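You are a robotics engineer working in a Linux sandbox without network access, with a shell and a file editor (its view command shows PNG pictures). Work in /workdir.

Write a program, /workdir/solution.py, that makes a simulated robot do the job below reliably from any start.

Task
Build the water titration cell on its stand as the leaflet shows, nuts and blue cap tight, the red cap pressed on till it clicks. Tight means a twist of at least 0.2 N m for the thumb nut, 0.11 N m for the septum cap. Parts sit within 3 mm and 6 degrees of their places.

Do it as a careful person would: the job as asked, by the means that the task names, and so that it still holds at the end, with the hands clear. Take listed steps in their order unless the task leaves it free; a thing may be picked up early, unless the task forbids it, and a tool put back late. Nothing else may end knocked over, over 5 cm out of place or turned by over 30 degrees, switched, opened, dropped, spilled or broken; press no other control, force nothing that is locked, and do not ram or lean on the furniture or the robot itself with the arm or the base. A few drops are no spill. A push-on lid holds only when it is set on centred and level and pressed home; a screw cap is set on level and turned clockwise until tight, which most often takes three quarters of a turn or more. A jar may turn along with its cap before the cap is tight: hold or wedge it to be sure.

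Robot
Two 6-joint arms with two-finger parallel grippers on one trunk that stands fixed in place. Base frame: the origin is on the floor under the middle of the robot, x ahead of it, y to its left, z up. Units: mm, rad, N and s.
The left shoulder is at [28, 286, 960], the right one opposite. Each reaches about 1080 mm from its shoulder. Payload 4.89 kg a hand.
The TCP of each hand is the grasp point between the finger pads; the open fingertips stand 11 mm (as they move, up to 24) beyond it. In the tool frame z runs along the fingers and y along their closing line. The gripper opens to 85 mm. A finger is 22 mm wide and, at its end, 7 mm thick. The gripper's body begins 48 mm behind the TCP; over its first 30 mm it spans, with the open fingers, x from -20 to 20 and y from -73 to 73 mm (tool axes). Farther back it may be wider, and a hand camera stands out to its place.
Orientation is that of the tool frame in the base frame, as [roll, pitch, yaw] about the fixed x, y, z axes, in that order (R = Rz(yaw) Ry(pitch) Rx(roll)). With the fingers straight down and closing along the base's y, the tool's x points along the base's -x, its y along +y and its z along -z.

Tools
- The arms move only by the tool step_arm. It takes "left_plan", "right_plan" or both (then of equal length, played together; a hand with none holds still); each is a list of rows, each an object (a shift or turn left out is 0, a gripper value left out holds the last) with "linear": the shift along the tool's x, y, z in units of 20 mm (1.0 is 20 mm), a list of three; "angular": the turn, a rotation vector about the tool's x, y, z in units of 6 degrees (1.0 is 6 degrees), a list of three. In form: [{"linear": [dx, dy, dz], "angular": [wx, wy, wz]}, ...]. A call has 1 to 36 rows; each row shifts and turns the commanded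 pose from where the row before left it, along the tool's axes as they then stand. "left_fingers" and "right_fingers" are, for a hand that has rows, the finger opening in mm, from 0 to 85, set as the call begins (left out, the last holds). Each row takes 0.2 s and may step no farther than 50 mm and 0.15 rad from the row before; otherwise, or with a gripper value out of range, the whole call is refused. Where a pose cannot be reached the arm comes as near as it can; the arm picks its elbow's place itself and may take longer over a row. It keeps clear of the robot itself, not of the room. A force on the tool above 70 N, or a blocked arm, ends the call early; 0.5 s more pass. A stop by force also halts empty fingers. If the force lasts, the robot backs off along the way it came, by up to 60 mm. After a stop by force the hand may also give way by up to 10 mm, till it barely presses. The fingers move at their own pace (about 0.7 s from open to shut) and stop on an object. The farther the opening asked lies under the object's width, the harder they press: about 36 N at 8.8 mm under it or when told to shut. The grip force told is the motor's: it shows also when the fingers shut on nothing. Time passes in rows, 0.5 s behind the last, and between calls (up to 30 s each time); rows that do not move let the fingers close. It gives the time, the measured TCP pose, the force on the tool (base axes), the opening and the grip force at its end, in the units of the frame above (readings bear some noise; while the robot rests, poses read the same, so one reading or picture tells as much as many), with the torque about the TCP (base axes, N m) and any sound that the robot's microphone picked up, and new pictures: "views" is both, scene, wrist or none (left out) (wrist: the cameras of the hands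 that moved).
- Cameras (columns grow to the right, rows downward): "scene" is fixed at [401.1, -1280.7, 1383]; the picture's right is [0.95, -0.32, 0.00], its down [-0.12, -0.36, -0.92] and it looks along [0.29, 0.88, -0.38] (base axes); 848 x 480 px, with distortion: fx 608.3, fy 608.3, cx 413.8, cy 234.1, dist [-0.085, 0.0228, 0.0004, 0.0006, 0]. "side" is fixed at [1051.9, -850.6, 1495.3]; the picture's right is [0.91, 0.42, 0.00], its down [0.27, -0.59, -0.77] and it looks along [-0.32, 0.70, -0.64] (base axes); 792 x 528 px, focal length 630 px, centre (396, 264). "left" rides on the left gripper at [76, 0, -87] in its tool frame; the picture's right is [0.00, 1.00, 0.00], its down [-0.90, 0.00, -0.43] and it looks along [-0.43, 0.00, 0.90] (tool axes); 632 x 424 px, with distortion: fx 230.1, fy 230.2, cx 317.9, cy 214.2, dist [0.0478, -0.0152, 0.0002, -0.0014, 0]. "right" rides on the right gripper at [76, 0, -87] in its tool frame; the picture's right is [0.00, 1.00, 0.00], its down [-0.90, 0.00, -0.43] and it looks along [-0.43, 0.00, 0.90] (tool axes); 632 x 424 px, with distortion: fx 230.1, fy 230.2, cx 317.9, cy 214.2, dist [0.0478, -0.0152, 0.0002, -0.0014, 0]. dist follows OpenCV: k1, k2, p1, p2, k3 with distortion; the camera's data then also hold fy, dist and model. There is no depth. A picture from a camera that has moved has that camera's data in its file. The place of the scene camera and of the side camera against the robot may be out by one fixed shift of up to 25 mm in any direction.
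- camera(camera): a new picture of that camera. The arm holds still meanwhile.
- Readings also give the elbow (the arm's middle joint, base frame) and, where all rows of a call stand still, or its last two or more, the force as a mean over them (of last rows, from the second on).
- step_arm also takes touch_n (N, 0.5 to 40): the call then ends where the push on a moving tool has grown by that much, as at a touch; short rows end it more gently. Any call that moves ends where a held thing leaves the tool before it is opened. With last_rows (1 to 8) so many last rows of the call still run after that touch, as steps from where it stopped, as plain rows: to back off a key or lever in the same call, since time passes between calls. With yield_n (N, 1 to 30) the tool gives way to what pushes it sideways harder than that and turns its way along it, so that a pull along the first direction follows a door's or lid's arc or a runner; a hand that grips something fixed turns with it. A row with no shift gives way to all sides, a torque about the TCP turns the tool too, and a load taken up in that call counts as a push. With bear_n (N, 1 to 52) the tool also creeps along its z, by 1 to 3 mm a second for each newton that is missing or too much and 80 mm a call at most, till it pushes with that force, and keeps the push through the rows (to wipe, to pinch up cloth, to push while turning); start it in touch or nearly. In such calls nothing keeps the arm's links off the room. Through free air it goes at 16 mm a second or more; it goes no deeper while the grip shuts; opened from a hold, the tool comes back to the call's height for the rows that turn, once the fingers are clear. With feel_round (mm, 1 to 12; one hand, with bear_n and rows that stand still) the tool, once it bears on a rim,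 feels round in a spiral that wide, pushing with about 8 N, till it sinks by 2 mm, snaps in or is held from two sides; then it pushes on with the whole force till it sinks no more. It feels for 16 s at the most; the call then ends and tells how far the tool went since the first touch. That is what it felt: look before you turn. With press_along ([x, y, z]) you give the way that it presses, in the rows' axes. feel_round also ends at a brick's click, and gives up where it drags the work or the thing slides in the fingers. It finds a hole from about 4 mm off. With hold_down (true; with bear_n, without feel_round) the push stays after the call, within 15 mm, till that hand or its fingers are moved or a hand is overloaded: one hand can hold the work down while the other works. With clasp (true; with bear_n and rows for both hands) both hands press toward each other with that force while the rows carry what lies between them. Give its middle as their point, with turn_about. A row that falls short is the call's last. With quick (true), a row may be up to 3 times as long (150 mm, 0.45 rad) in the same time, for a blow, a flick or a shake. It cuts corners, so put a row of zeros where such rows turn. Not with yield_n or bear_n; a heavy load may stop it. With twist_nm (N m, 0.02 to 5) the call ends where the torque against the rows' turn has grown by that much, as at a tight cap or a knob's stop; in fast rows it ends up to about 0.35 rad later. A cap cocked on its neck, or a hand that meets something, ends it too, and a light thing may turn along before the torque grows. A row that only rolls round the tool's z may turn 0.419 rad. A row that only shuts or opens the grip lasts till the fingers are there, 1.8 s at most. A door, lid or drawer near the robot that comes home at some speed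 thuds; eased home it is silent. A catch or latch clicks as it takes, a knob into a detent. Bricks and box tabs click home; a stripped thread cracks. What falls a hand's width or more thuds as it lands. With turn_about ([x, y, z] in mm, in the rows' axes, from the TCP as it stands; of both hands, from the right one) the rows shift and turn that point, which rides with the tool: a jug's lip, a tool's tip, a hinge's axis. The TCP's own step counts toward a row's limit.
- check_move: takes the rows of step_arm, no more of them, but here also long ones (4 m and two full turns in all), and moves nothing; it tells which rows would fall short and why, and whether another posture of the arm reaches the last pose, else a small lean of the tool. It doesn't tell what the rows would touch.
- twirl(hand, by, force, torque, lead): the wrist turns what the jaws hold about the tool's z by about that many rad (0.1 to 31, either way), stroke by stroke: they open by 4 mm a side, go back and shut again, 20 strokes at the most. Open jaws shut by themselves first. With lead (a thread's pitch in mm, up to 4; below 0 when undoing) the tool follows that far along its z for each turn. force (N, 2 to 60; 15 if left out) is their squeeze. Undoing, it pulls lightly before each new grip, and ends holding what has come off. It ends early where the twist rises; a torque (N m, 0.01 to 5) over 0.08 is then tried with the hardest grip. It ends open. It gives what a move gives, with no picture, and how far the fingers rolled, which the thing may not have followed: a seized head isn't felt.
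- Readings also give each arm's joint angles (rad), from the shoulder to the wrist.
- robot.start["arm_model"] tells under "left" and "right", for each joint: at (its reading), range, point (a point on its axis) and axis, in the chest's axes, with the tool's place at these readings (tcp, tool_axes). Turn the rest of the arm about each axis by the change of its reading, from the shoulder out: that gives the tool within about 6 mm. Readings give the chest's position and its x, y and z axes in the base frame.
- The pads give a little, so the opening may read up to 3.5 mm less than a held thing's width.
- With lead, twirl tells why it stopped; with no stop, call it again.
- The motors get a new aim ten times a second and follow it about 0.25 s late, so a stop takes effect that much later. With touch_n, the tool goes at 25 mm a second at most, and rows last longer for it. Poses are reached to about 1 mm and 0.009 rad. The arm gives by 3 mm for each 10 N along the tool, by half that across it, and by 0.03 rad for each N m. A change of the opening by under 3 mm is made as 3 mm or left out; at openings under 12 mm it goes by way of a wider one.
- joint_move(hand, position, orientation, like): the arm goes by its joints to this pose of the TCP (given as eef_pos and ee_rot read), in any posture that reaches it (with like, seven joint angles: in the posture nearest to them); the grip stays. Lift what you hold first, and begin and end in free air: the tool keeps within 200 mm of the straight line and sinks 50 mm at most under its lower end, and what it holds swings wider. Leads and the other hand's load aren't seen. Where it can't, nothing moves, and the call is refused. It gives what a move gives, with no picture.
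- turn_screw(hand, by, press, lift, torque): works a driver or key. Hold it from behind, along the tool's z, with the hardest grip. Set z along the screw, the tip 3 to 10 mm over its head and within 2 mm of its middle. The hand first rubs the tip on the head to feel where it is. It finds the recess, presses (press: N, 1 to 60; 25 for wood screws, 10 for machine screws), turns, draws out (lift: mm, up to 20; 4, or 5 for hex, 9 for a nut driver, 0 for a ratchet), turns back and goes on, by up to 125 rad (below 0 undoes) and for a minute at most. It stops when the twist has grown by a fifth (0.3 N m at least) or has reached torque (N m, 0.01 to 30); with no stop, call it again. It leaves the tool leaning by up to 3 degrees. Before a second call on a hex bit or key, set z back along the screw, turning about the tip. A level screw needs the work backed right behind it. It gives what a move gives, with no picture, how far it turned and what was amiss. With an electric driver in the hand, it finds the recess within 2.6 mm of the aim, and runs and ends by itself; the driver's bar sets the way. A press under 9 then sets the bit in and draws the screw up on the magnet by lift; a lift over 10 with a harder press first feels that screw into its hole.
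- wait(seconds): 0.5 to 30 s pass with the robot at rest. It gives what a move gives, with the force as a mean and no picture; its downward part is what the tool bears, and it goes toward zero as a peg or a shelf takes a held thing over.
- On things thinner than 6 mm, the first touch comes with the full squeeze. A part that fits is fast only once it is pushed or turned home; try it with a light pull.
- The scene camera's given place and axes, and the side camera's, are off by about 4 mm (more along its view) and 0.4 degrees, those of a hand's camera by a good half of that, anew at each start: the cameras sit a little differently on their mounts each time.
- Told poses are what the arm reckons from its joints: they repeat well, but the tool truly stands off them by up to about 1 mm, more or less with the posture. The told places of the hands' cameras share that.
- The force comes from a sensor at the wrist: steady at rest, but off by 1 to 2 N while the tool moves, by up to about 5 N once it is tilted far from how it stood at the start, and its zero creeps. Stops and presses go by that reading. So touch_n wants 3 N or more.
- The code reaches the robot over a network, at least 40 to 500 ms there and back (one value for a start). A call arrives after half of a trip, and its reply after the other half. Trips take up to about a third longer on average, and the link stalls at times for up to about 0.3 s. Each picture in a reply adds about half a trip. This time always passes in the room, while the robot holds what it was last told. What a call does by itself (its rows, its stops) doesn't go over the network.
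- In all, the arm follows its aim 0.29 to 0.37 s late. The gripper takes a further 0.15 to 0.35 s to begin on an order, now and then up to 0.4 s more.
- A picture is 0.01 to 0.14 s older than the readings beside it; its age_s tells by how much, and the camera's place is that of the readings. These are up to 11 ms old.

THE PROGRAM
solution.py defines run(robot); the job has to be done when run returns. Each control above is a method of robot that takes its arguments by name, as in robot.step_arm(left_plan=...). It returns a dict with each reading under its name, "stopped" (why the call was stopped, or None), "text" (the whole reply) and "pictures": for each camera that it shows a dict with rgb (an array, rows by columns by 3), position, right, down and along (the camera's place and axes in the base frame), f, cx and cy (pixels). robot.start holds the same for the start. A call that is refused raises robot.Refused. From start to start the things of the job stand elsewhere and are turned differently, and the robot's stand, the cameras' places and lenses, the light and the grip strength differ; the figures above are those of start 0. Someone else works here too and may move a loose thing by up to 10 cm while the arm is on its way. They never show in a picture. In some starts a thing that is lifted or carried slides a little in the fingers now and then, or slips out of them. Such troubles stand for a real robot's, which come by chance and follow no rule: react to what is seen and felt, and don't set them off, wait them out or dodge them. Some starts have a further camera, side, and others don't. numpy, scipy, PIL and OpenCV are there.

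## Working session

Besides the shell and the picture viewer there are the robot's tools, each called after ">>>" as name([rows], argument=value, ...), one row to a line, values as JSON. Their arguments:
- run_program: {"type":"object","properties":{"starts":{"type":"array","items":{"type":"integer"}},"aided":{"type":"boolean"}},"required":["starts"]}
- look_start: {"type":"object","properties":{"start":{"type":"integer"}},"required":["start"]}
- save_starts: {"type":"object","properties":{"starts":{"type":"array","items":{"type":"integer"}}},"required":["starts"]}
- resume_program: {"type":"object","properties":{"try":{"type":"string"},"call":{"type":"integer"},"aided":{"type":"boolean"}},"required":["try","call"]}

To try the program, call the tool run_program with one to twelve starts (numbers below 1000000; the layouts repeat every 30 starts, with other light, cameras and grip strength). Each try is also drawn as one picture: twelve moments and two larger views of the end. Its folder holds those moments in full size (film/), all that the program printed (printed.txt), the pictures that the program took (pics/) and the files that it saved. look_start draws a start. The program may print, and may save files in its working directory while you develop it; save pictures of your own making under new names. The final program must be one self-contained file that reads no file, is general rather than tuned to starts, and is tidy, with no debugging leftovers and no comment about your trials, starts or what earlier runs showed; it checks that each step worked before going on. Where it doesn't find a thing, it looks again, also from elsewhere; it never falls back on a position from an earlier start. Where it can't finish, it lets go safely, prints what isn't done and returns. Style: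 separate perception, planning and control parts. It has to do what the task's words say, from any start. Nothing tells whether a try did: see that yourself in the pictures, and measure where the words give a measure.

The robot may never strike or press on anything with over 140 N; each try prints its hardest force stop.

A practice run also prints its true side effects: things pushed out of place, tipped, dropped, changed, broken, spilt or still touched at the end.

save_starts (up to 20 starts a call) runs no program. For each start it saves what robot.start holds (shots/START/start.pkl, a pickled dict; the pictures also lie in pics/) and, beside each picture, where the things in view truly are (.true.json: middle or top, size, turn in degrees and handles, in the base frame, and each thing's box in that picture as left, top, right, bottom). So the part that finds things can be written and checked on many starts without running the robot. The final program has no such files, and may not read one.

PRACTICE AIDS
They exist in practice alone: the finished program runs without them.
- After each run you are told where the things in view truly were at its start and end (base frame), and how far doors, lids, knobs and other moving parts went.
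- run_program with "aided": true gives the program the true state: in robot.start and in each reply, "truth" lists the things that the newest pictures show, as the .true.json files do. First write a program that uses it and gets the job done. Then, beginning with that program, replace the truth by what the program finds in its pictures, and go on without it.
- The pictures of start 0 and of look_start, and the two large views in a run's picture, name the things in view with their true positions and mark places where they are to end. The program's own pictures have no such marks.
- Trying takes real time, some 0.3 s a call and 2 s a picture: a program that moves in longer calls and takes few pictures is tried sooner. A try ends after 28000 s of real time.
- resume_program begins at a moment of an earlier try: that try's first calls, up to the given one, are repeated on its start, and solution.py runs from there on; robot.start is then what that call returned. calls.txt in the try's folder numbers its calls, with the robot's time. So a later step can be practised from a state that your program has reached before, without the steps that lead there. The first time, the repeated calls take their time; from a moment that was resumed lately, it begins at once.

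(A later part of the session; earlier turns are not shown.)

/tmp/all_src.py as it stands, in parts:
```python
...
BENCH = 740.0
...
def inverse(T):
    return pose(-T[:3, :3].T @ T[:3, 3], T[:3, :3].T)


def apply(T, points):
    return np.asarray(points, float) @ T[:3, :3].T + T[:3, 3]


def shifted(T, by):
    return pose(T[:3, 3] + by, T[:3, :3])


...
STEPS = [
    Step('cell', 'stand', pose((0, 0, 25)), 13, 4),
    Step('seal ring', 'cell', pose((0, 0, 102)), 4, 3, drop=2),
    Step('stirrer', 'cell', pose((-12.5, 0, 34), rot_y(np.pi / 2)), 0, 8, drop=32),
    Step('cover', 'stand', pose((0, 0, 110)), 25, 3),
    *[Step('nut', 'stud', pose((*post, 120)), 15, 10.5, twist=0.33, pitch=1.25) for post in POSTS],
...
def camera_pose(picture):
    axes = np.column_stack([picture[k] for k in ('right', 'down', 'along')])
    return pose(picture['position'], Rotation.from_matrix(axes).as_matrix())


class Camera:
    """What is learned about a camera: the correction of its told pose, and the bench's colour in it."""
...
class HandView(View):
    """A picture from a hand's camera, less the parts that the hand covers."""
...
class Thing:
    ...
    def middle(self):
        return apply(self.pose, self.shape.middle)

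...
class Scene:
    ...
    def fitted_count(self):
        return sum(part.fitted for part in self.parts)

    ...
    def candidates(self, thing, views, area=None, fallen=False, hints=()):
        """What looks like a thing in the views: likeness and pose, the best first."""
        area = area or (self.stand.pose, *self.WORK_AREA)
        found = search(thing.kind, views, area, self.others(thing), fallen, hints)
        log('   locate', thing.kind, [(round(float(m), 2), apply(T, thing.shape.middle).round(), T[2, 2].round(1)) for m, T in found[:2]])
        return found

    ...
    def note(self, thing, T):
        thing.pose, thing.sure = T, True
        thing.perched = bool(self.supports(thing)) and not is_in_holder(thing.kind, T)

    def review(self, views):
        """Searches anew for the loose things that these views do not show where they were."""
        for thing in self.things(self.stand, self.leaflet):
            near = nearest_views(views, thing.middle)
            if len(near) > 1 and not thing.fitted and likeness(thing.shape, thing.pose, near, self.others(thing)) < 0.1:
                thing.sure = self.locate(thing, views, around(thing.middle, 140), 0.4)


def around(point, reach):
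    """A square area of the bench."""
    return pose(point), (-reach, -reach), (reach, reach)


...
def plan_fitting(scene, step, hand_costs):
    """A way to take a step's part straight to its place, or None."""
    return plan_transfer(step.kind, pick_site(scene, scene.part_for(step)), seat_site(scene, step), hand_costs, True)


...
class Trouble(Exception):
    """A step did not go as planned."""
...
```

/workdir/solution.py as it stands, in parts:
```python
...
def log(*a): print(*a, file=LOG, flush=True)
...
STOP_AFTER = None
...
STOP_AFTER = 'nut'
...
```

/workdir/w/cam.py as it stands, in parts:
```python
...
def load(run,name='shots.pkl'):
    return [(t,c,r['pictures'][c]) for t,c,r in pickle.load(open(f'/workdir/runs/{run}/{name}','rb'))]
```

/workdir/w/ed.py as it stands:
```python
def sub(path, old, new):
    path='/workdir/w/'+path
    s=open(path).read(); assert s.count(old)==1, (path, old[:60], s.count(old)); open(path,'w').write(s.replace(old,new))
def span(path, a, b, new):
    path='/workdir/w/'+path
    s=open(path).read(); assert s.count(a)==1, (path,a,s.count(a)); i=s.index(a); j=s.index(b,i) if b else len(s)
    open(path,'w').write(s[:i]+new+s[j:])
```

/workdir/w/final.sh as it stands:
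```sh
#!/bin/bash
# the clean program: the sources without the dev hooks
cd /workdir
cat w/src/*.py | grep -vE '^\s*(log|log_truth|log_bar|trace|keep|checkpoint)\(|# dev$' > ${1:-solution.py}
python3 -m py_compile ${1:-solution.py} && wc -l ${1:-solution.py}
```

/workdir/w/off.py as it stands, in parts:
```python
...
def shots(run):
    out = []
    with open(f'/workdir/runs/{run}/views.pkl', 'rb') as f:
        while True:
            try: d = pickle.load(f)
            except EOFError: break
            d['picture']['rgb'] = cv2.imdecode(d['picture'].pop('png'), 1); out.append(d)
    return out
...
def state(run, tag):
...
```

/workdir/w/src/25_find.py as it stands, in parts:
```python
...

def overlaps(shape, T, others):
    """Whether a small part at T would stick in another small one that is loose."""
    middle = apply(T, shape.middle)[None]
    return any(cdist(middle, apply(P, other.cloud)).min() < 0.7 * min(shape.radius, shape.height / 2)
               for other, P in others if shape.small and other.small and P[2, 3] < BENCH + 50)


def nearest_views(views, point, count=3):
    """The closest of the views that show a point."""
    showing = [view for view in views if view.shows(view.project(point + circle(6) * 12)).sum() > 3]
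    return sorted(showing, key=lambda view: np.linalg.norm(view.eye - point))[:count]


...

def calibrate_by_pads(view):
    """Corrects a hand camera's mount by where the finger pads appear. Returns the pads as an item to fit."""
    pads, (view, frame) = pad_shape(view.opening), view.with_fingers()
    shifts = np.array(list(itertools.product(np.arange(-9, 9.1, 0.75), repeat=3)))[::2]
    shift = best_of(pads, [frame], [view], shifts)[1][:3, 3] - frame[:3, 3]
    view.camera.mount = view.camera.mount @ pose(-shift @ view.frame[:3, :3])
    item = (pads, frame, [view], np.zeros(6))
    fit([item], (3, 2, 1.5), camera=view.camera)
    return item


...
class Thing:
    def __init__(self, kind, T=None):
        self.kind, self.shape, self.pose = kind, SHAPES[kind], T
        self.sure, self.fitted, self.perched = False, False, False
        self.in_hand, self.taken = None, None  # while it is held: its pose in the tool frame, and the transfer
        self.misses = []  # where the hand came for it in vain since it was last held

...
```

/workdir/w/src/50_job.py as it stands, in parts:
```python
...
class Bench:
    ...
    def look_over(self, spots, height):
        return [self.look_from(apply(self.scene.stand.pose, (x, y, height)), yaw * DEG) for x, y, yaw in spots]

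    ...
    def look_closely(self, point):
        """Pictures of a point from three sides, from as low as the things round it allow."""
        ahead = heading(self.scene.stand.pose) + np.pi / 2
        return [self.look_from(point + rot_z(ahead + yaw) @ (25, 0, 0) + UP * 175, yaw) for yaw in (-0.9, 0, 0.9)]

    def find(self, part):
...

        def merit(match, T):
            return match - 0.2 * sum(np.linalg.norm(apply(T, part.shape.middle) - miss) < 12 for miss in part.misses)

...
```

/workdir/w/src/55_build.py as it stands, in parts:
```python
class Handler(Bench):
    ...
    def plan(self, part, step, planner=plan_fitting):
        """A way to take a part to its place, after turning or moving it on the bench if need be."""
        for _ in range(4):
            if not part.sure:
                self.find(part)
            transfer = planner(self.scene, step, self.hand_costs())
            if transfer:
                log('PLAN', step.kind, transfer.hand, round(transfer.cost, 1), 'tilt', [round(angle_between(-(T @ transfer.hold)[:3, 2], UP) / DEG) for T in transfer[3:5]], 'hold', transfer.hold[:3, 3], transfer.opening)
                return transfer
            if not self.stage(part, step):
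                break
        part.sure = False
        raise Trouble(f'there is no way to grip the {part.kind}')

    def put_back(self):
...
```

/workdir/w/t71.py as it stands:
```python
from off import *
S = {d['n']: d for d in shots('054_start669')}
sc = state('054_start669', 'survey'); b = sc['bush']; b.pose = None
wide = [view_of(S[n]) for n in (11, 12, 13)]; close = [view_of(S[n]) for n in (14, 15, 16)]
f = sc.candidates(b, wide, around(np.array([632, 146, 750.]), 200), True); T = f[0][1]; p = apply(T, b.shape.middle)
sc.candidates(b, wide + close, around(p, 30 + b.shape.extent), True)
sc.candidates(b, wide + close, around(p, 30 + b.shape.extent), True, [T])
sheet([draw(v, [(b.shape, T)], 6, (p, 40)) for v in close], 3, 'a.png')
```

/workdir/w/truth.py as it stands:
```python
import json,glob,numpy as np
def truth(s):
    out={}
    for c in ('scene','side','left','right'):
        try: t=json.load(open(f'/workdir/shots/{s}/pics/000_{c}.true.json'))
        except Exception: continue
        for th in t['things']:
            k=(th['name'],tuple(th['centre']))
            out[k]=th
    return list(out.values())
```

View /workdir/w/a.png

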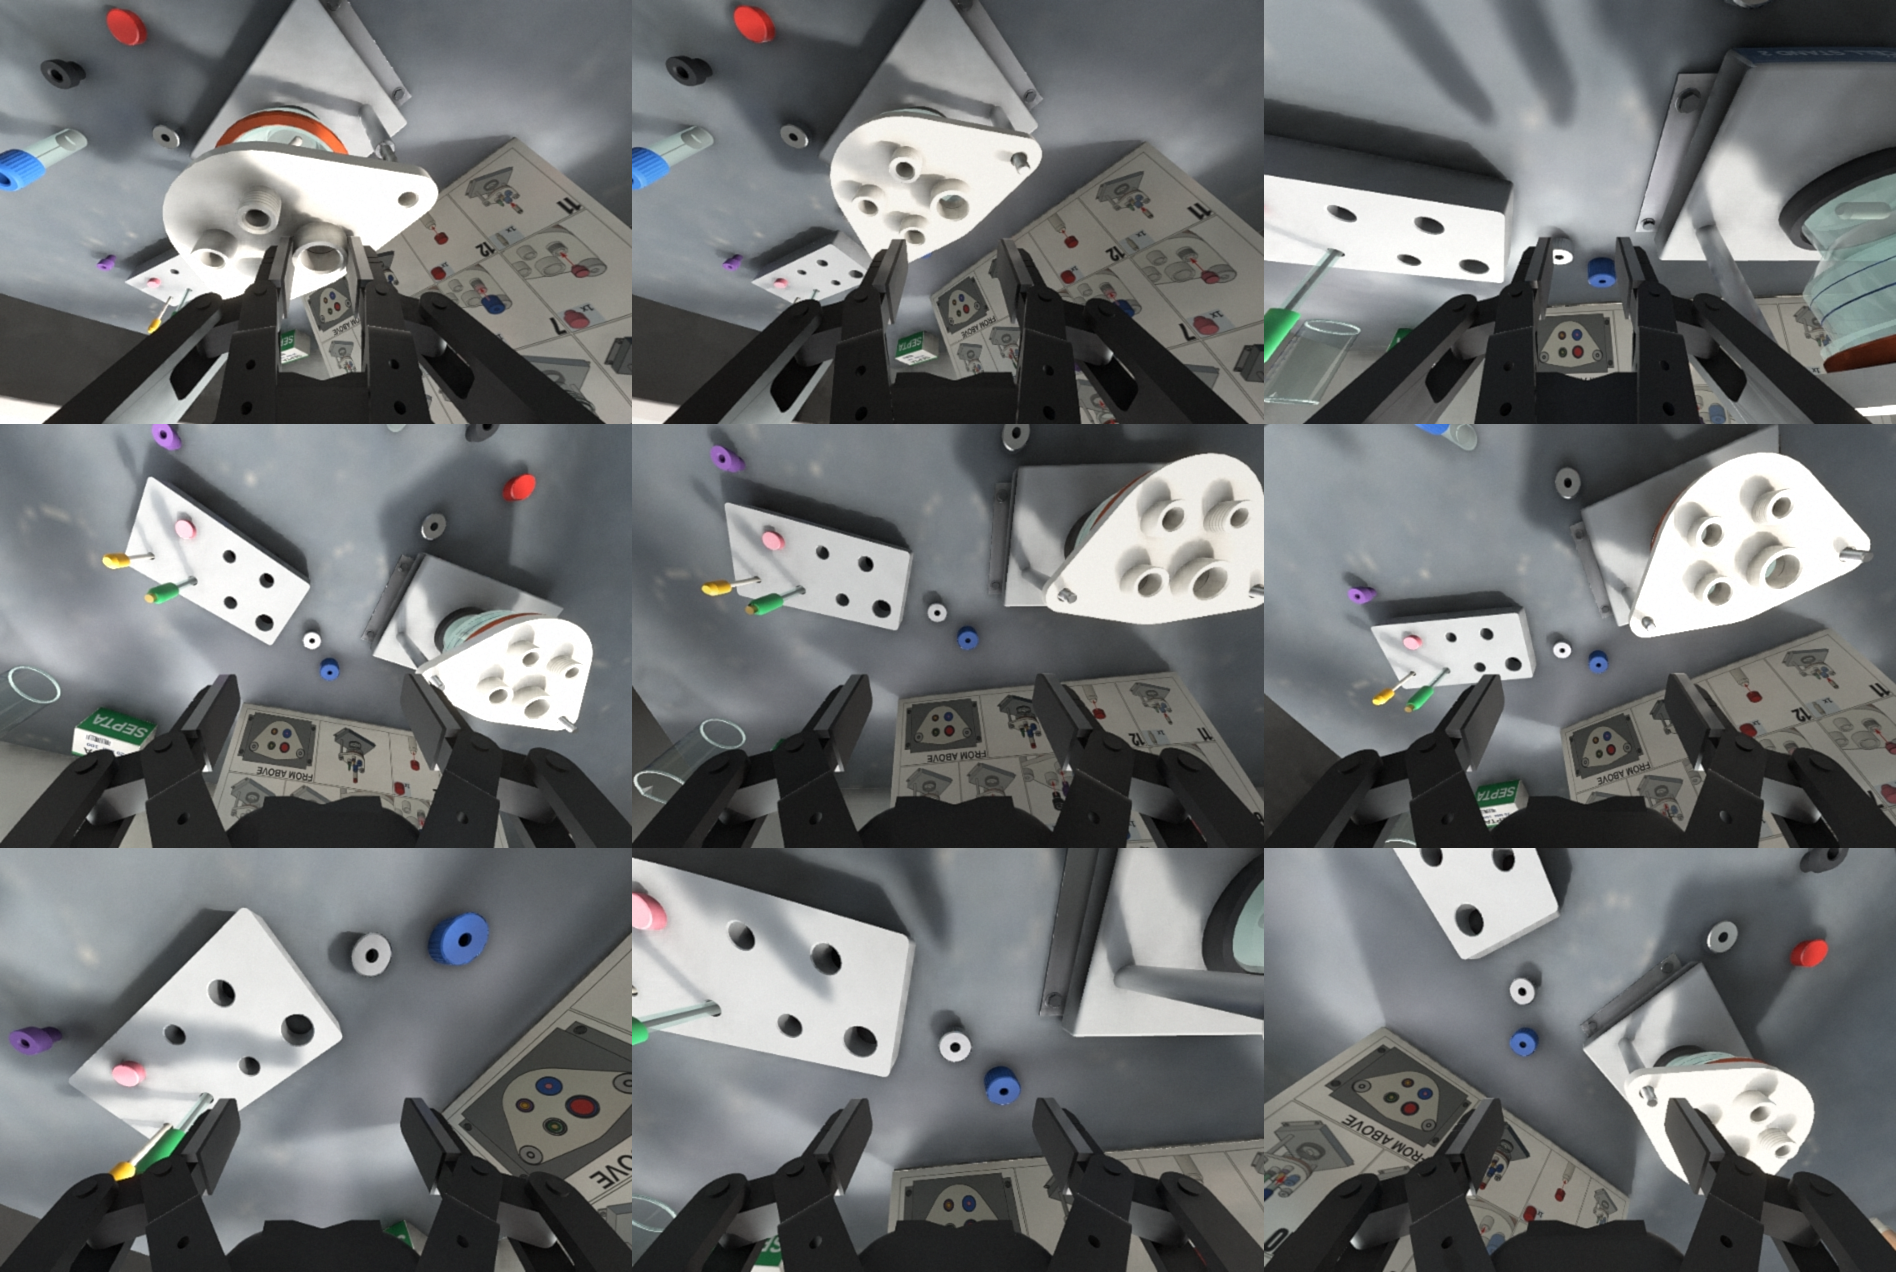

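```bash
cd /workdir/w; cat > t73.py <<'EOF'
from off import *
import json
D = '/workdir/runs/055_start690/pics/'
def pic(n):
    d = json.load(open(D + f'{n:03d}_right.json')); d['rgb'] = cv2.imread(D + f'{n:03d}_right.png')[..., ::-1].copy(); return d
S = shots('056_start690'); ref = [d for d in S if d['hand'] == 'right'][-1]
from_camera = inverse(camera_pose(ref['picture'])) @ ref['tool']
cam = Camera(); cam.mount = ref['mount'].copy(); cam.neutral = ref['neutral']
def view(n):
    p = pic(n); v = HandView(p, cam, camera_pose(p) @ from_camera, 85); v.raw = p['rgb']; return v
sc = state('056_start690', 'done3'); nut = sc['nut']; last = nut.pose; nut.pose = None
tube = sc['drying tube']; tube.pose = shifted(tube.pose, np.r_[np.array([749, 399]) - tube.middle[:2], 0])
step = STEPS[sc.fitted_count()]; hc = {'left': 0.7, 'right': 0}
for a, b in (((185, 187, 190), (192, 194, 196)), ((203, 205, 207), (209, 212, 214)), ((272, 275, 277), (279, 281, 283))):
    nut.pose = None
    wide, close = [view(n) for n in a], [view(n) for n in b]
    sc.review(wide)
    f = sc.candidates(nut, wide, around(last[:3, 3], 200), True); T = f[0][1]; p = apply(T, nut.shape.middle)
    f = sc.candidates(nut, wide + close, around(p, 30 + nut.shape.extent), True, [T])
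    sc.note(nut, f[0][1]); print(nut.pose, nut.perched); last = nut.pose
    t = plan_fitting(sc, step, hc); print('plan', t and t.cost)
EOF
python3 t73.py
```

```text
   locate nut [(0.73, array([ 950., -258.,  748.]), np.float64(1.0)), (0.73, array([ 950., -258.,  748.]), np.float64(1.0))]
   locate nut [(0.86, array([ 950., -310.,  753.]), np.float64(-0.1)), (0.75, array([ 950., -258.,  748.]), np.float64(1.0))]
[[  -0.03   -0.96    0.26  948.51]
 [  -0.09    0.26    0.96 -317.48]
 [  -1.      0.     -0.09  753.19]
 [   0.      0.      0.      1.  ]] False
plan None
   locate nut [(0.7, array([ 950., -259.,  748.]), np.float64(1.0)), (0.7, array([ 950., -259.,  748.]), np.float64(1.0))]
   locate nut [(0.78, array([ 951., -310.,  753.]), np.float64(-0.1)), (0.74, array([ 950., -258.,  748.]), np.float64(1.0))]
[[  -0.03   -0.96    0.27  949.17]
 [  -0.08    0.27    0.96 -317.4 ]
 [  -1.      0.     -0.09  753.16]
 [   0.      0.      0.      1.  ]] False
plan None
   locate nut [(0.69, array([ 950., -258.,  748.]), np.float64(1.0)), (0.69, array([ 950., -258.,  748.]), np.float64(1.0))]
   locate nut [(0.8, array([ 951., -310.,  753.]), np.float64(-0.1)), (0.74, array([ 951., -258.,  748.]), np.float64(1.0))]
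[[  -0.03   -0.96    0.27  949.09]
 [  -0.09    0.27    0.96 -317.42]
 [  -1.      0.01   -0.09  753.21]
 [   0.      0.      0.      1.  ]] False
plan None
```

```bash
cd /workdir/w; cat src/10_shape.py; sed -n '/    def shows/,/^class HandView/p' src/20_view.py;  sed -n '/^def edge_match/,/^class Chart/p' src/20_view.py
```

```text
# ======================================================================================================
# Shapes
# ======================================================================================================

class Tube:
    """A cylinder along z, with a bore if `inner` is given. Clear tubes hide nothing."""

    def __init__(self, outer, low, high, inner=0.0, at=(0, 0), colour=None, clear=False, edges='tbijs'):
        self.outer, self.low, self.high, self.inner = outer, low, high, inner
        self.at = np.array([at[0], at[1], 0.0])
        self.colour, self.clear, self.kinds = colour, clear, edges

    def edges(self, eye, spacing):
        """Points and tangents of the top and bottom rims (t, b), those of the bore (i, j) and the sides (s)."""
        for kind, radius, z in zip('tbij', (self.outer, self.outer, self.inner, self.inner), (self.high, self.low) * 2):
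            if kind in self.kinds and radius:
                ring = circle(int(np.clip(2 * np.pi * radius / spacing, 6, 72)))
                yield self.at + ring * radius + UP * z, np.cross(UP, ring)
        to_eye = (eye - self.at)[:2]
        if 's' in self.kinds and np.linalg.norm(to_eye) > 1.05 * self.outer:
            length = self.high - self.low
            n = int(np.clip(length / spacing + 0.5, 1, 24))
            z = self.low + (np.arange(n) + 0.5) * length / n
            for sign in (-1, 1):
                a = np.arctan2(to_eye[1], to_eye[0]) + sign * np.arccos(self.outer / np.linalg.norm(to_eye))
                yield self.at + self.outer * np.array([np.cos(a), np.sin(a), 0]) + np.outer(z, UP), np.tile(UP, (n, 1))

    def hides(self, points, eye):
        p, d = points - self.at, eye - points
        with np.errstate(divide='ignore', invalid='ignore'):
            a, b = (self.low + 0.1 - p[:, 2]) / d[:, 2], (self.high - 0.1 - p[:, 2]) / d[:, 2]
            first, last = np.maximum(np.minimum(a, b), 0), np.minimum(np.maximum(a, b), 1)
            nearest = np.clip(-(p[:, :2] * d[:, :2]).sum(1) / ((d[:, :2] ** 2).sum(1) + 1e-9), first, last)
            r_first, r_last, r_nearest = (np.linalg.norm(p[:, :2] + t[:, None] * d[:, :2], axis=1)
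                                          for t in (first, last, nearest))
            bore = self.inner + 0.1 if self.inner else -1
            return (first < last) & (r_nearest < self.outer - 0.1) & (np.maximum(r_first, r_last) > bore)

    def surface(self, spacing, margin=0.0):
        """Points on the wall and both ends, `margin` away from the rims."""
        heights = np.linspace(self.low + margin, self.high - margin, int((self.high - self.low) / spacing) + 2)
        radii = np.linspace(self.inner + margin, self.outer - margin, int((self.outer - self.inner) / spacing) + 2)
        rings = [(self.outer, z) for z in heights] + [(r, z) for r in radii for z in (self.low, self.high)]
        return np.vstack([self.at + circle(int(2 * np.pi * r / spacing) + 4) * r + UP * z for r, z in rings])


class Slab:
    """A convex outline (anticlockwise) drawn out along z."""

    def __init__(self, outline, low, high, colour=None, edges='t'):
        self.corners = np.column_stack([outline, np.zeros(len(outline))])
        self.sides = np.roll(self.corners, -1, 0) - self.corners
        self.normals = unit(np.cross(self.sides, UP))
        self.low, self.high, self.colour, self.clear, self.kinds = low, high, colour, False, edges

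    @classmethod
    def box(cls, x0, x1, y0, y1, low, high, **options):
        return cls([(x0, y0), (x1, y0), (x1, y1), (x0, y1)], low, high, **options)

    def rim(self, spacing):
        lengths = np.linalg.norm(self.sides, axis=1)
        ends = np.cumsum(lengths)
        along = np.arange(spacing / 2, ends[-1], spacing)
        side = np.searchsorted(ends, along)
        tangents = unit(self.sides)[side]
        return self.corners[side] + tangents * (along - (ends - lengths)[side])[:, None], tangents

    def edges(self, eye, spacing):
        points, tangents = self.rim(2 * spacing)
        for kind, z in (('t', self.high), ('b', self.low)):
            if kind in self.kinds:
                yield points + UP * z, tangents

    def hides(self, points, eye):
        normals = np.vstack([self.normals, UP, -UP])
        limits = np.r_[(self.normals * self.corners).sum(1), self.high, -self.low] - 0.1
        room, rate = limits - points @ normals.T, (eye - points) @ normals.T + 1e-9
        first = np.where(rate < 0, room / rate, 0).max(1)
        last = np.where(rate > 0, room / rate, 1).min(1)
        return np.maximum(first, 0) < np.minimum(last, 1)

    def surface(self, spacing, margin=0.0):
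        rim = self.rim(spacing)[0]
        wall = [rim + UP * z for z in np.linspace(self.low + margin, self.high - margin,
                                                  int((self.high - self.low) / spacing) + 2)]
        lo, hi = self.corners.min(0), self.corners.max(0)
        grid = np.array(list(itertools.product(np.arange(lo[0], hi[0], spacing), np.arange(lo[1], hi[1], spacing),
                                               [self.high])))
        inside = (grid @ self.normals.T < (self.normals * self.corners).sum(1) - margin).all(1)
        return np.vstack(wall + [grid[inside], self.corners + UP * self.high])


class Shape:
    """Tubes and slabs in one frame, whose origin is the middle of the underside."""

    def __init__(self, *pieces, spacing=3.0):
        self.pieces = pieces
        self.cloud = np.vstack([piece.surface(spacing) for piece in pieces])
        self.height = self.cloud[:, 2].max()
        self.radius = np.linalg.norm(self.cloud[:, :2], axis=1).max()
        self.small = bool(self.radius < 20)
        self.middle = UP * self.height / 2
        self.extent = np.linalg.norm(self.cloud - self.middle, axis=1).max()
        painted = [piece for piece in pieces if piece.colour]
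        self.colour = painted[0].colour if painted else None
        self.paint = np.vstack([piece.surface(spacing, 1.2) for piece in painted or pieces])

    def hides(self, points, eye):
        hidden = np.zeros(len(points), bool)
        for piece in self.pieces:
            if not piece.clear:
                hidden |= piece.hides(points, eye)
        return hidden

    def edges(self, eye, spacing):
        points, tangents = map(np.vstack, zip(*(e for piece in self.pieces for e in piece.edges(eye, spacing))))
        seen = ~self.hides(points, eye)
        return points[seen], tangents[seen]

    def outline(self, level):
        """The edges on one level, as seen from straight above."""
        points, tangents = self.edges(UP * 1e5, 0.5)
        on_it = (np.abs(points[:, 2] - level) < 0.6) & (tangents[:, 2] == 0)
        return points[on_it], tangents[on_it]
    def shows(self, pixels):
        return self.read(self.free, pixels, cv2.INTER_NEAREST) > 0

    def edges(self, shape, T, others=(), spacing=3.0):
        """The edges of a shape at T that face this camera: their points and their normals in the picture."""
        eye = self.eye
        step = spacing * np.linalg.norm(eye - T[:3, 3]) / self.focal[0]
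        points, tangents = shape.edges(apply(inverse(T), eye), step)
        points, tangents = apply(T, points), tangents @ T[:3, :3].T
        seen = self.unhidden(points, others) & (np.abs((unit(points - eye) * tangents).sum(1)) < 0.93)
        points, tangents = points[seen], tangents[seen]
        along = unit(self.project(points + 0.1 * tangents) - self.project(points))
        return points, np.column_stack([-along[:, 1], along[:, 0]])

    def unhidden(self, points, others):
        """Which points none of the `others` (shapes with poses) hides."""
        eye, seen = self.eye, np.ones(len(points), bool)
        sight = unit(points - eye)
        for shape, T in others:
            to_it = apply(T, shape.middle) - eye
            near = seen & (to_it @ to_it - (sight @ to_it) ** 2 < shape.extent ** 2)
            if near.any():
                back = inverse(T)
                seen[near] = ~shape.hides(apply(back, points[near]), apply(back, eye))
        return seen

    def agreement(self, pixels, normals):
        """1 where the picture has an edge with this normal, 0 where it has none, -1 where one crosses."""
        slant = self.read(self.slant, pixels)
        nx, ny = normals[..., 0], normals[..., 1]
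        return slant[..., 0] * (nx * nx - ny * ny) + slant[..., 1] * 2 * nx * ny

    def nearest_edges(self, pixels, normals, reach):
        """How far along each normal the likeliest edge lies (px), and how clear it is (0 to 1)."""
        steps = np.arange(-reach - 1, reach + 1.01, 0.5)
        line = pixels[:, None] + normals[:, None] * steps[:, None]
        colours = self.read(self.rgb, line, cv2.INTER_CUBIC)
        slope = np.linalg.norm(colours[:, 2:] - colours[:, :-2], axis=2)
        before, here, after, steps = slope[:, :-2], slope[:, 1:-1], slope[:, 2:], steps[2:-2]
        fits = np.maximum(self.agreement(line[:, 2:-2], normals[:, None]), 0) * self.shows(line[:, 2:-2])
        merit = (here > before) * (here >= after) * fits * np.sqrt(here) * np.exp(-(steps / reach) ** 2)
        best = np.arange(len(pixels)), merit.argmax(1)
        a, b, c = before[best], here[best], after[best]
        offset = steps[best[1]] + 0.25 * np.clip((a - c) / (a - 2 * b + c - 1e-6), -2, 2)
        return offset, (merit[best] > 0) * fits[best] * np.minimum(b / (6 * self.floor), 1)


class HandView(View):
def edge_match(shape, T, views, shifts=None, others=()):
    """Mean agreement of the pictures with a shape's edges, at T or at each of several shifts from it.

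    An edge that is lost in glare counts little against it.
    """
    moves = np.zeros((1, 3)) if shifts is None else shifts
    total, count = np.zeros(len(moves)), np.zeros(len(moves))
    for view in views:
        points, normals = view.edges(shape, T, others)
        if len(points):
            pixels = view.project(points + moves[:, None])
            shown = view.shows(pixels)
            total += (view.agreement(pixels, normals) * shown).sum(1)
            count += (shown * (1 - 0.7 * view.read(view.glare, pixels))).sum(1)
    match = total / (count + 8)
    return match[0] if shifts is None else match


ON_BENCH = (5, 5, 0, 0, 0, 0)
FLAT = (5, 5, 0, 0, 0, 0.1)
FREE = (4, 4, 4, 0.1, 0.1, 0.1)
MOUNT_DOUBT = np.array([2.5, 2.5, 2.5, 0.005, 0.005, 0.005])


def twist(step):
    return pose(step[:3], Rotation.from_rotvec(step[3:]).as_matrix())


def untwist(T):
    return np.r_[T[:3, 3], Rotation.from_matrix(T[:3, :3]).as_rotvec()]


def edge_equations(view, shape, T, reach, others):
    """Each edge point, the gradient of its picture position along its normal, its offset and its weight."""
    points, normals = view.edges(shape, T, others)
    pixels = view.project(points)
    shown = view.shows(pixels) if len(points) else np.zeros(0, bool)
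    if not shown.any():
        return None
    points, normals, pixels = points[shown], normals[shown], pixels[shown]
    offset, weight = view.nearest_edges(pixels, normals, reach)
    gradient = ((view.project(points[:, None] + 0.1 * np.eye(3)) - pixels[:, None]) * normals[:, None]).sum(2) / 0.1
    return points, gradient, offset, weight


def fit(items, reaches=(5, 3, 2, 1.5), others=(), camera=None, axes=np.eye(3)):
    """Moves shapes till their edges lie on those in the pictures, and returns their poses.

    An item is a shape, a first pose, its views and the doubt about its shifts and turns along `axes` (0: fixed).
    If a camera is given, its mount is corrected along with them.
    """
    poses = [item[1] for item in items]
    doubt = np.concatenate([item[3] for item in items] + [MOUNT_DOUBT * bool(camera)]).astype(float)
    moved = np.zeros(len(doubt))
    for reach in reaches:
        rows, offsets, weights = [], [], []
        for k, (shape, _, views, _) in enumerate(items):
            middle = apply(poses[k], shape.middle)
            for view in views:
                found = edge_equations(view, shape, poses[k], reach, others)
                if found is None:
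                    continue
                points, gradient, offset, weight = found
                block = np.zeros((len(points), len(doubt)))
                block[:, 6 * k:6 * k + 6] = np.hstack([gradient @ axes, np.cross(points - middle, gradient) @ axes])
                if view.camera is camera:
                    own = view.frame[:3, :3]
                    block[:, -6:] = -np.hstack([gradient @ own, np.cross(points - view.eye, gradient) @ own])
                rows.append(block * doubt), offsets.append(offset), weights.append(weight)
        if not rows:
            break
        rows, offsets, weights = np.vstack(rows), np.concatenate(offsets), np.concatenate(weights)
        if camera:
            moved[-6:] = untwist(camera.mount) / MOUNT_DOUBT
        step = np.zeros(len(doubt))
        for _ in range(6):
            weighted = rows * (weights / (1 + ((offsets - rows @ step) / (0.3 * reach)) ** 2) ** 2)[:, None]
            step = np.linalg.solve(weighted.T @ rows + np.eye(len(doubt)), weighted.T @ offsets - moved)
        moved += step
        step = (step * doubt).reshape(-1, 6)
        for k, item in enumerate(items):
            spin = Rotation.from_rotvec(axes @ step[k, 3:]).as_matrix()
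            poses[k] = shifted(turned(poses[k], spin, apply(poses[k], item[0].middle)), axes @ step[k, :3])
        if camera:
            camera.mount = camera.mount @ twist(step[-1])
    return poses


def refine(shape, T, views, doubt, **options):
    return fit([(shape, T, views, doubt)], **options)[0]


def colour_match(shape, T, views, others=()):
    """How much of a shape's painted surface has its colour in the pictures."""
    total, count = 0.0, 0.0
    points = apply(T, shape.paint)
    for view in views:
        pixels = view.project(points)
        seen = view.shows(pixels) & view.unhidden(points, [(shape, T), *others])
        weight = seen / np.linalg.norm(view.eye - T[:3, 3]) ** 2
        tint = view.read(view.tint(shape.colour), pixels)
        washed_out = view.read(view.clipped, pixels) * (1 - tint) * (shape.colour in HUES)
        total, count = total + weight @ tint, count + weight @ (1 - 0.85 * washed_out)
    return total / count if count else 0.0


def clarities(shape, T, views, others=()):
    """How sharply the pictures show each point of a shape's edges (0 to 1)."""
    found = [[]]
    for view in views:
        points, normals = view.edges(shape, T, others, 1.5)
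        pixels = view.project(points)
        shown = view.shows(pixels) if len(points) else np.zeros(0, bool)
        if shown.any():
            pixels, normals = pixels[shown], normals[shown]
            step = np.linalg.norm(view.read(view.rgb, pixels + normals) - view.read(view.rgb, pixels - normals), axis=1)
            found.append(np.maximum(view.agreement(pixels, normals), 0) * np.minimum(step / (24 * view.floor), 1))
    return np.concatenate(found)


def likeness(shape, T, views, others=()):
    """How much the pictures look like this shape at T (0 to 1). Metal is told from a shadow by its sharp edges."""
    match = edge_match(shape, T, views, others=others)
    if shape.colour == 'metal' and match > 0:
        match = min(match, 1.5 * clarities(shape, T, views, others).mean())
    return match * min(1.0, 0.1 + 1.5 * colour_match(shape, T, views, others)) if shape.colour else match


def shows_through(shape, T, views, others):
    """How clearly the pictures show those edges of the other things that a shape at T would hide."""
    total, count, middle = 0.0, 8, apply(T, shape.middle)
    near = [(other, P) for other, P in others if cdist([middle], apply(P, other.cloud)).min() < 2 * shape.extent]
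    for view, (other, P) in itertools.product(views, near):
        points, normals = view.edges(other, P, others)
        hidden = ~view.unhidden(points, [(shape, T)])
        if hidden.any():
            pixels = view.project(points[hidden])
            total += view.agreement(pixels, normals[hidden]) @ view.shows(pixels)
            count += view.shows(pixels).sum()
    return total / count


def clearer(shape, T, rival, views, others=()):
    """By how much the pictures favour a rival pose over T. Clear edges count for a pose, faint ones against it."""
    own, rivals = (clarities(shape, P, views, others) - 0.39 for P in (T, rival))
    return (rivals.sum() - own.sum()) / (1 + (len(own) + len(rivals)) / 2)


class Chart:
```

```bash
cd /workdir/w; sed -n '/^class Chart/,$p' src/20_view.py; sed -n '/^SHAPES/,/^}/p' src/15_things.py; cat ed.py
```

```text
class Chart:
    """A level grid round a frame's origin, on which pictures are laid out as if seen from straight above."""

    def __init__(self, frame, low, high, cell):
        self.frame, self.low, self.cell = frame, low, cell
        x, y = np.meshgrid(np.arange(low[0], high[0], cell), np.arange(low[1], high[1], cell))
        self.points = apply(frame, np.dstack([x, y, 0 * x]))
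        self.points[..., 2] = BENCH

    def vacant(self, others):
        """0 under and close by the `others`, 1 elsewhere."""
        vacant = np.ones(self.points.shape[:2], np.uint8)
        for shape, T in others:
            cells = (apply(inverse(self.frame) @ T, shape.cloud)[:, :2] - self.low) / self.cell
            cv2.fillConvexPoly(vacant, cv2.convexHull(np.round(cells).astype(np.int32)), 0)
        return cv2.erode(vacant, None)

    def drape(self, others):
        """Lifts the grid onto the tops of the `others`."""
        tops = np.full(self.points.shape[:2], BENCH)
        for shape, T in others:
            points = apply(T, shape.cloud)
            x, y = np.round((apply(inverse(self.frame), points)[:, :2] - self.low) / self.cell).astype(int).T
            on_it = (x >= 0) & (x < tops.shape[1]) & (y >= 0) & (y < tops.shape[0])
            np.maximum.at(tops, (y[on_it], x[on_it]), points[on_it, 2])
        self.points[..., 2] = cv2.morphologyEx(tops, cv2.MORPH_CLOSE, np.ones((3, 3)))

    def blobs(self, views, colour, height, radius):
        """How much of a disc round each grid point, `height` above the bench, has this colour."""
        total, count = 0, 0
        for view in views:
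            pixels = view.project(self.points + UP * height)
            weight = view.shows(pixels) * np.float32(300 / np.linalg.norm(self.points - view.eye, axis=2)) ** 3
            total, count = total + view.read(view.tint(colour), pixels) * weight, count + weight
        mean = total / (count + 0.05)
        inside, around = (cv2.GaussianBlur(mean, (0, 0), k * radius / self.cell) for k in (0.5, 1.5))
        return inside - 0.7 * around

    def outlines(self, views, points, tangents, yaws):
        """The best agreement of a level outline with the pictures at each grid point, and its yaw."""
        slant, count = 0, 0
        for view in views:
            pixels = view.project(self.points + UP * points[:, 2].mean())
            weight = cv2.erode(np.float32(view.shows(pixels)), None)
            weight *= np.float32(300 / np.linalg.norm(self.points - view.eye, axis=2)) ** 2
            slant = slant + slant_field(view.read(view.rgb, pixels), view.floor) * weight[..., None]
            count = count + weight
        slant = slant / (count[..., None] + 0.3 * np.median(count[count > 0]) if count.any() else 1)
        n = int(np.linalg.norm(points[:, :2], axis=1).max() / self.cell) + 2
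        scores = []
        for yaw in yaws:
            axes = self.frame[:3, :3].T @ rot_z(yaw)
            (x, y, _), (tx, ty, _) = np.round(axes @ points.T / self.cell).astype(int) + n, axes @ tangents.T
            mask = np.zeros((2, 2 * n + 1, 2 * n + 1), np.float32)
            np.add.at(mask, (0, y, x), ty * ty - tx * tx)
            np.add.at(mask, (1, y, x), -2 * tx * ty)
            scores.append(sum(cv2.filter2D(slant[..., k], -1, mask[k] / len(x), borderType=cv2.BORDER_CONSTANT)
                              for k in (0, 1)))
        return np.max(scores, 0), np.asarray(yaws)[np.argmax(scores, 0)]

    def peaks(self, score, count, least):
        """The grid indices of the highest peaks."""
        top = (score == maximum_filter(score, int(12 / self.cell) * 2 + 1)) & (score > max(least, 0.35 * score.max()))
        return [tuple(k) for k in np.argwhere(top)[np.argsort(-score[top])[:count]]]


def level_shifts(reach, step):
    line = np.arange(-reach, reach + step / 2, step)
    return np.array(list(itertools.product(line, line, [0.0])))


def shifts_within(reach, step):
    shifts = level_shifts(reach, step)
    return shifts[np.linalg.norm(shifts, axis=1) <= reach]


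def best_of(shape, poses, views, shifts, others=()):
    """The best match among these poses, each tried at all the shifts."""
    matches = np.array([edge_match(shape, T, views, shifts, others) for T in poses])
    k, j = np.unravel_index(matches.argmax(), matches.shape)
    return matches[k, j], shifted(poses[k], shifts[j])
SHAPES = {
    'stand': Shape(Slab.box(-95, 95, -70, 70, 0, 25), Slab.box(-112.5, 112.5, -57, 57, 0, 3, edges=''),
                   *[Tube(5.5, 3, 8, at=(x, y), edges='') for x in (-104, 104) for y in (-46.5, 46.5)],
                   Tube(36, 25, 38, 30),
                   *[Tube(7, 25, 110, at=at, edges='ts') for at in POSTS],
                   *[Tube(4, 110, 134, at=at, edges='s') for at in POSTS],
                   *[Tube(3, 134, 135, at=at, edges='t') for at in POSTS], spacing=4),
    'stud': Shape(Tube(4, 0, 24, edges='s'), Tube(3, 24, 25, edges='t')),
    'leaflet': Shape(Slab.box(-210, 210, 0, 297, -2, 0), spacing=8),
    'holder': Shape(Slab.box(-92, 92, -48, 48, 0, 30),
                    *[Tube(r, 29.9, 30, at=(x, y), edges='t', clear=True) for x, y, r in HOLES], spacing=4),
    'cell': Shape(Tube(27.5, 0, 28, 24.5, clear=True, edges='i'), Tube(24.5, 0, 4.5, clear=True, edges='t'),
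                  Tube(34, 28, 33, 28, clear=True, edges=''), Tube(41, 33, 42, 34, clear=True, edges=''),
                  Tube(46.5, 42, 81, 43.5, clear=True, edges='ib'), Tube(54, 73, 77, 46.5, clear=True, edges='tj'),
                  spacing=4),
    'seal ring': Shape(Tube(55, 0, 8, 48, colour='orange')),
    'stirrer': Shape(Tube(4.5, 1.5, 23.5, colour='white', edges='s'), Tube(3, 0, 25, edges='tb')),
    'cover': Shape(Slab(rounded_outline((0, 0, 56), *[(x, y, 14.5) for x, y in POSTS]), 0, 10, colour='white'),
                   *[Tube(outer, 10, 24, bore + 0.8, at=PORTS[port], edges='t') for port, outer, bore in COLLARS],
                   *[Tube(bore, 23.1, 23.2, at=PORTS[port], edges='t', clear=True) for port, _, bore in COLLARS],
                   *[Tube(4.6, 9.9, 10, at=at, edges='t', clear=True) for at in POSTS], spacing=4),
    'nut': Shape(Tube(9, 0, 3, 4.2, edges='bjs'), Tube(12.5, 3, 15, 4.2, colour='metal', edges='tbis')),
    'septum': Shape(Tube(5, 0, 6), Tube(8.5, 6, 14, colour='pink')),
    'blue cap': Shape(Tube(14, 0, 19.5, 9, colour='blue', edges='tbjs'), Tube(9.2, 17, 19.5, 4, edges='i')),
    'stopper': Shape(Tube(6.1, 0, 12, 3, colour='purple', edges='bjs'),
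                     Tube(9.5, 12, 22, 3, colour='purple', edges='tbis')),
    'bush': Shape(Tube(7.6, 0, 14, 4.5, colour='black', edges='bjs'),
                  Tube(11, 14, 24, 4.5, colour='black', edges='tbis')),
    'drain': Shape(Tube(2.5, 0, 70), Tube(6, 70, 88, colour='yellow')),
    'indicator': Shape(Tube(4, 0, 70), Tube(7, 70, 96, colour='green'), Tube(3.5, 96, 101)),
    'generator': Shape(Tube(10.5, 0, 62, clear=True), Tube(14, 62, 86, 7.5, colour='blue')),
    'drying tube': Shape(Tube(7, 0, 16), Tube(11, 16, 62),
                         Tube(11, 22, 55.5, 10.9, colour='tan', edges='tb', clear=True), Tube(8.5, 62, 70)),
    'red cap': Shape(Tube(11.5, 0, 8, 8.7, colour='red', edges='bjs'), Tube(11.5, 8, 13, colour='red', edges='ts')),
}
def sub(path, old, new):
    path='/workdir/w/'+path
    s=open(path).read(); assert s.count(old)==1, (path, old[:60], s.count(old)); open(path,'w').write(s.replace(old,new))
def span(path, a, b, new):
    path='/workdir/w/'+path
    s=open(path).read(); assert s.count(a)==1, (path,a,s.count(a)); i=s.index(a); j=s.index(b,i) if b else len(s)
    open(path,'w').write(s[:i]+new+s[j:])
```

```bash
cd /workdir/w; python3 - <<'EOF'
from ed import *
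sub('src/10_shape.py', '''        return np.maximum(first, 0) < np.minimum(last, 1)

''', '''        return np.maximum(first, 0) < np.minimum(last, 1)

    def contains(self, point):
        return self.low < point[2] < self.high and ((point - self.corners) * self.normals).sum(1).max() < 0

''')
span('src/25_find.py', 'def overlaps(', '\n\ndef nearest_views', '''def overlaps(shape, T, others):
    """Whether a small part at T would be sunk in a slab, or stick in another small part that is loose."""
    middle = apply(T, shape.middle)
    sunk = (piece.contains(apply(inverse(P), middle))
            for other, P in others for piece in other.pieces if isinstance(piece, Slab))
    stuck = (cdist([middle], apply(P, other.cloud)).min() < 0.7 * min(shape.radius, shape.height / 2)
             for other, P in others if other.small and P[2, 3] < BENCH + 50)
    return shape.small and (any(sunk) or any(stuck))
''')
sub('src/25_find.py', "# where the hand came for it in vain since it was last held", "# where it was seen but could not be taken, since it was last held")
span('src/50_job.py', '        def merit(match, T):', '\n    def calibrate', '''        def merit(found):
            match, T = found[:2]
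            return match - 0.2 * sum(np.linalg.norm(apply(T, part.shape.middle) - miss) < 12 for miss in part.misses)

        for spots, height, area in rounds:
            views += self.look_over(spots, height)
            scene.review(views)
            enough = len(examined) + 3
            for match, T in sorted(scene.candidates(part, views, area, True), key=merit, reverse=True):
                point = apply(T, part.shape.middle)
                if match < 0.25 or len(examined) == enough:
                    continue
                if all(np.linalg.norm(point - other) > 20 for _, _, other in examined):
                    views += self.look_closely(point) if part.shape.small else []
                    found = scene.candidates(part, views, around(point, 30 + part.shape.extent), True, [T])
                    examined.append((*max(found, key=merit, default=(0, T)), point))
                    if merit(examined[-1]) > 0.47:
                        return scene.note(part, examined[-1][1])
        likely = [found for found in examined if found[0] > 0.3]
        if not likely:
            raise Trouble(f'the {part.kind} cannot be found')
        return scene.note(part, max(likely, key=merit)[1])
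''')
sub('src/55_build.py', '''        part.sure = False
        raise Trouble(f'there is no way to grip''', '''        part.sure = False
        part.misses.append(part.middle)
        raise Trouble(f'there is no way to grip''')
EOF
python3 t73.py; python3 t71.py; ls t*.py | tr '\n' ' '; grep -l "SURVEYS" t*.py
```

```text
   locate nut [(0.73, array([ 950., -258.,  748.]), np.float64(1.0)), (0.73, array([ 950., -258.,  748.]), np.float64(1.0))]
   locate nut [(0.75, array([ 950., -258.,  748.]), np.float64(1.0)), (0.75, array([ 950., -258.,  748.]), np.float64(1.0))]
[[   1.      0.      0.    950.22]
 [   0.      1.      0.   -258.06]
 [   0.      0.      1.    740.  ]
 [   0.      0.      0.      1.  ]] False
plan 5.344099669695918
   locate nut [(0.7, array([ 950., -259.,  748.]), np.float64(1.0)), (0.64, array([ 951., -258.,  748.]), np.float64(-1.0))]
   locate nut [(0.74, array([ 950., -258.,  748.]), np.float64(1.0)), (0.74, array([ 950., -258.,  748.]), np.float64(1.0))]
[[   1.      0.      0.    950.34]
 [   0.      1.      0.   -257.92]
 [   0.      0.      1.    740.  ]
 [   0.      0.      0.      1.  ]] False
plan 5.334022079929197
   locate nut [(0.69, array([ 950., -258.,  748.]), np.float64(1.0)), (0.69, array([ 951., -258.,  748.]), np.float64(-1.0))]
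   locate nut [(0.74, array([ 951., -258.,  748.]), np.float64(1.0)), (0.72, array([ 951., -258.,  748.]), np.float64(1.0))]
[[   1.      0.      0.    950.54]
 [   0.      1.      0.   -257.97]
 [   0.      0.      1.    740.  ]
 [   0.      0.      0.      1.  ]] False
plan 5.333711600291702
   locate bush [(0.59, array([622., 144., 750.]), np.float64(0.2)), (0.38, array([617., 145., 752.]), np.float64(-1.0))]
   locate bush [(0.38, array([630., 144., 752.]), np.float64(-1.0)), (0.35, array([629., 144., 752.]), np.float64(1.0))]
   locate bush [(0.58, array([622., 145., 750.]), np.float64(0.3)), (0.38, array([630., 144., 752.]), np.float64(-1.0))]
t1.py t10.py t11.py t12.py t13.py t14.py t15.py t16.py t17.py t18.py t19.py t2.py t20.py t21.py t22.py t23.py t24.py t25.py t26.py t27.py t28.py t3.py t30.py t31.py t32.py t33.py t34.py t35.py t36.py t37.py t38.py t39.py t4.py t40.py t41.py t42.py t43.py t43b.py t44.py t45.py t46.py t47.py t48.py t49.py t5.py t50.py t51.py t52.py t53.py t54.py t55.py t56.py t57.py t58.py t59.py t6.py t60.py t61.py t62.py t63.py t64.py t65.py t66.py t67.py t68.py t69.py t7.py t70.py t71.py t72.py t73.py t8.py t9.py truth.py t10.py
t12.py
t13.py
t14.py
t15.py
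t22.py
t23.py
t7.py
t8.py
t9.py
```

```bash
cd /workdir/w && ./final.sh /tmp/clean.py && python3 unused.py; awk 'length>120' /tmp/clean.py; ./final.sh && cp ../solution.py clean_057.py && cp -r src bak/src_057 && grep -c "STOP_AFTER\|imwrite\|pickle\|truth\|log(" ../solution.py; grep -n "log(" ../solution.py | cut -c1-120; diff clean_055.py clean_057.py | grep -c '^[<>]'
```

```text
2509 /tmp/clean.py
local guesses_in_holder {'views', 'area'}
local guesses_in_cell {'views', 'area'}
def run
local edges {'eye'}
undefined set()
2509 solution.py
3
428:            r, g, b = np.log((self.rgb + 8) / (self.camera.neutral + 8)).transpose(2, 0, 1)
438:                contrast = np.log((light + 8) / (8.0 + (np.minimum(wide, close) if colour == 'white' else wide)))
1066:    redness = np.float32(np.log((red + 8) / (green + 8)) + 0.07 * ramp(green - max(225, floor + 15), 0, 25))
30
```

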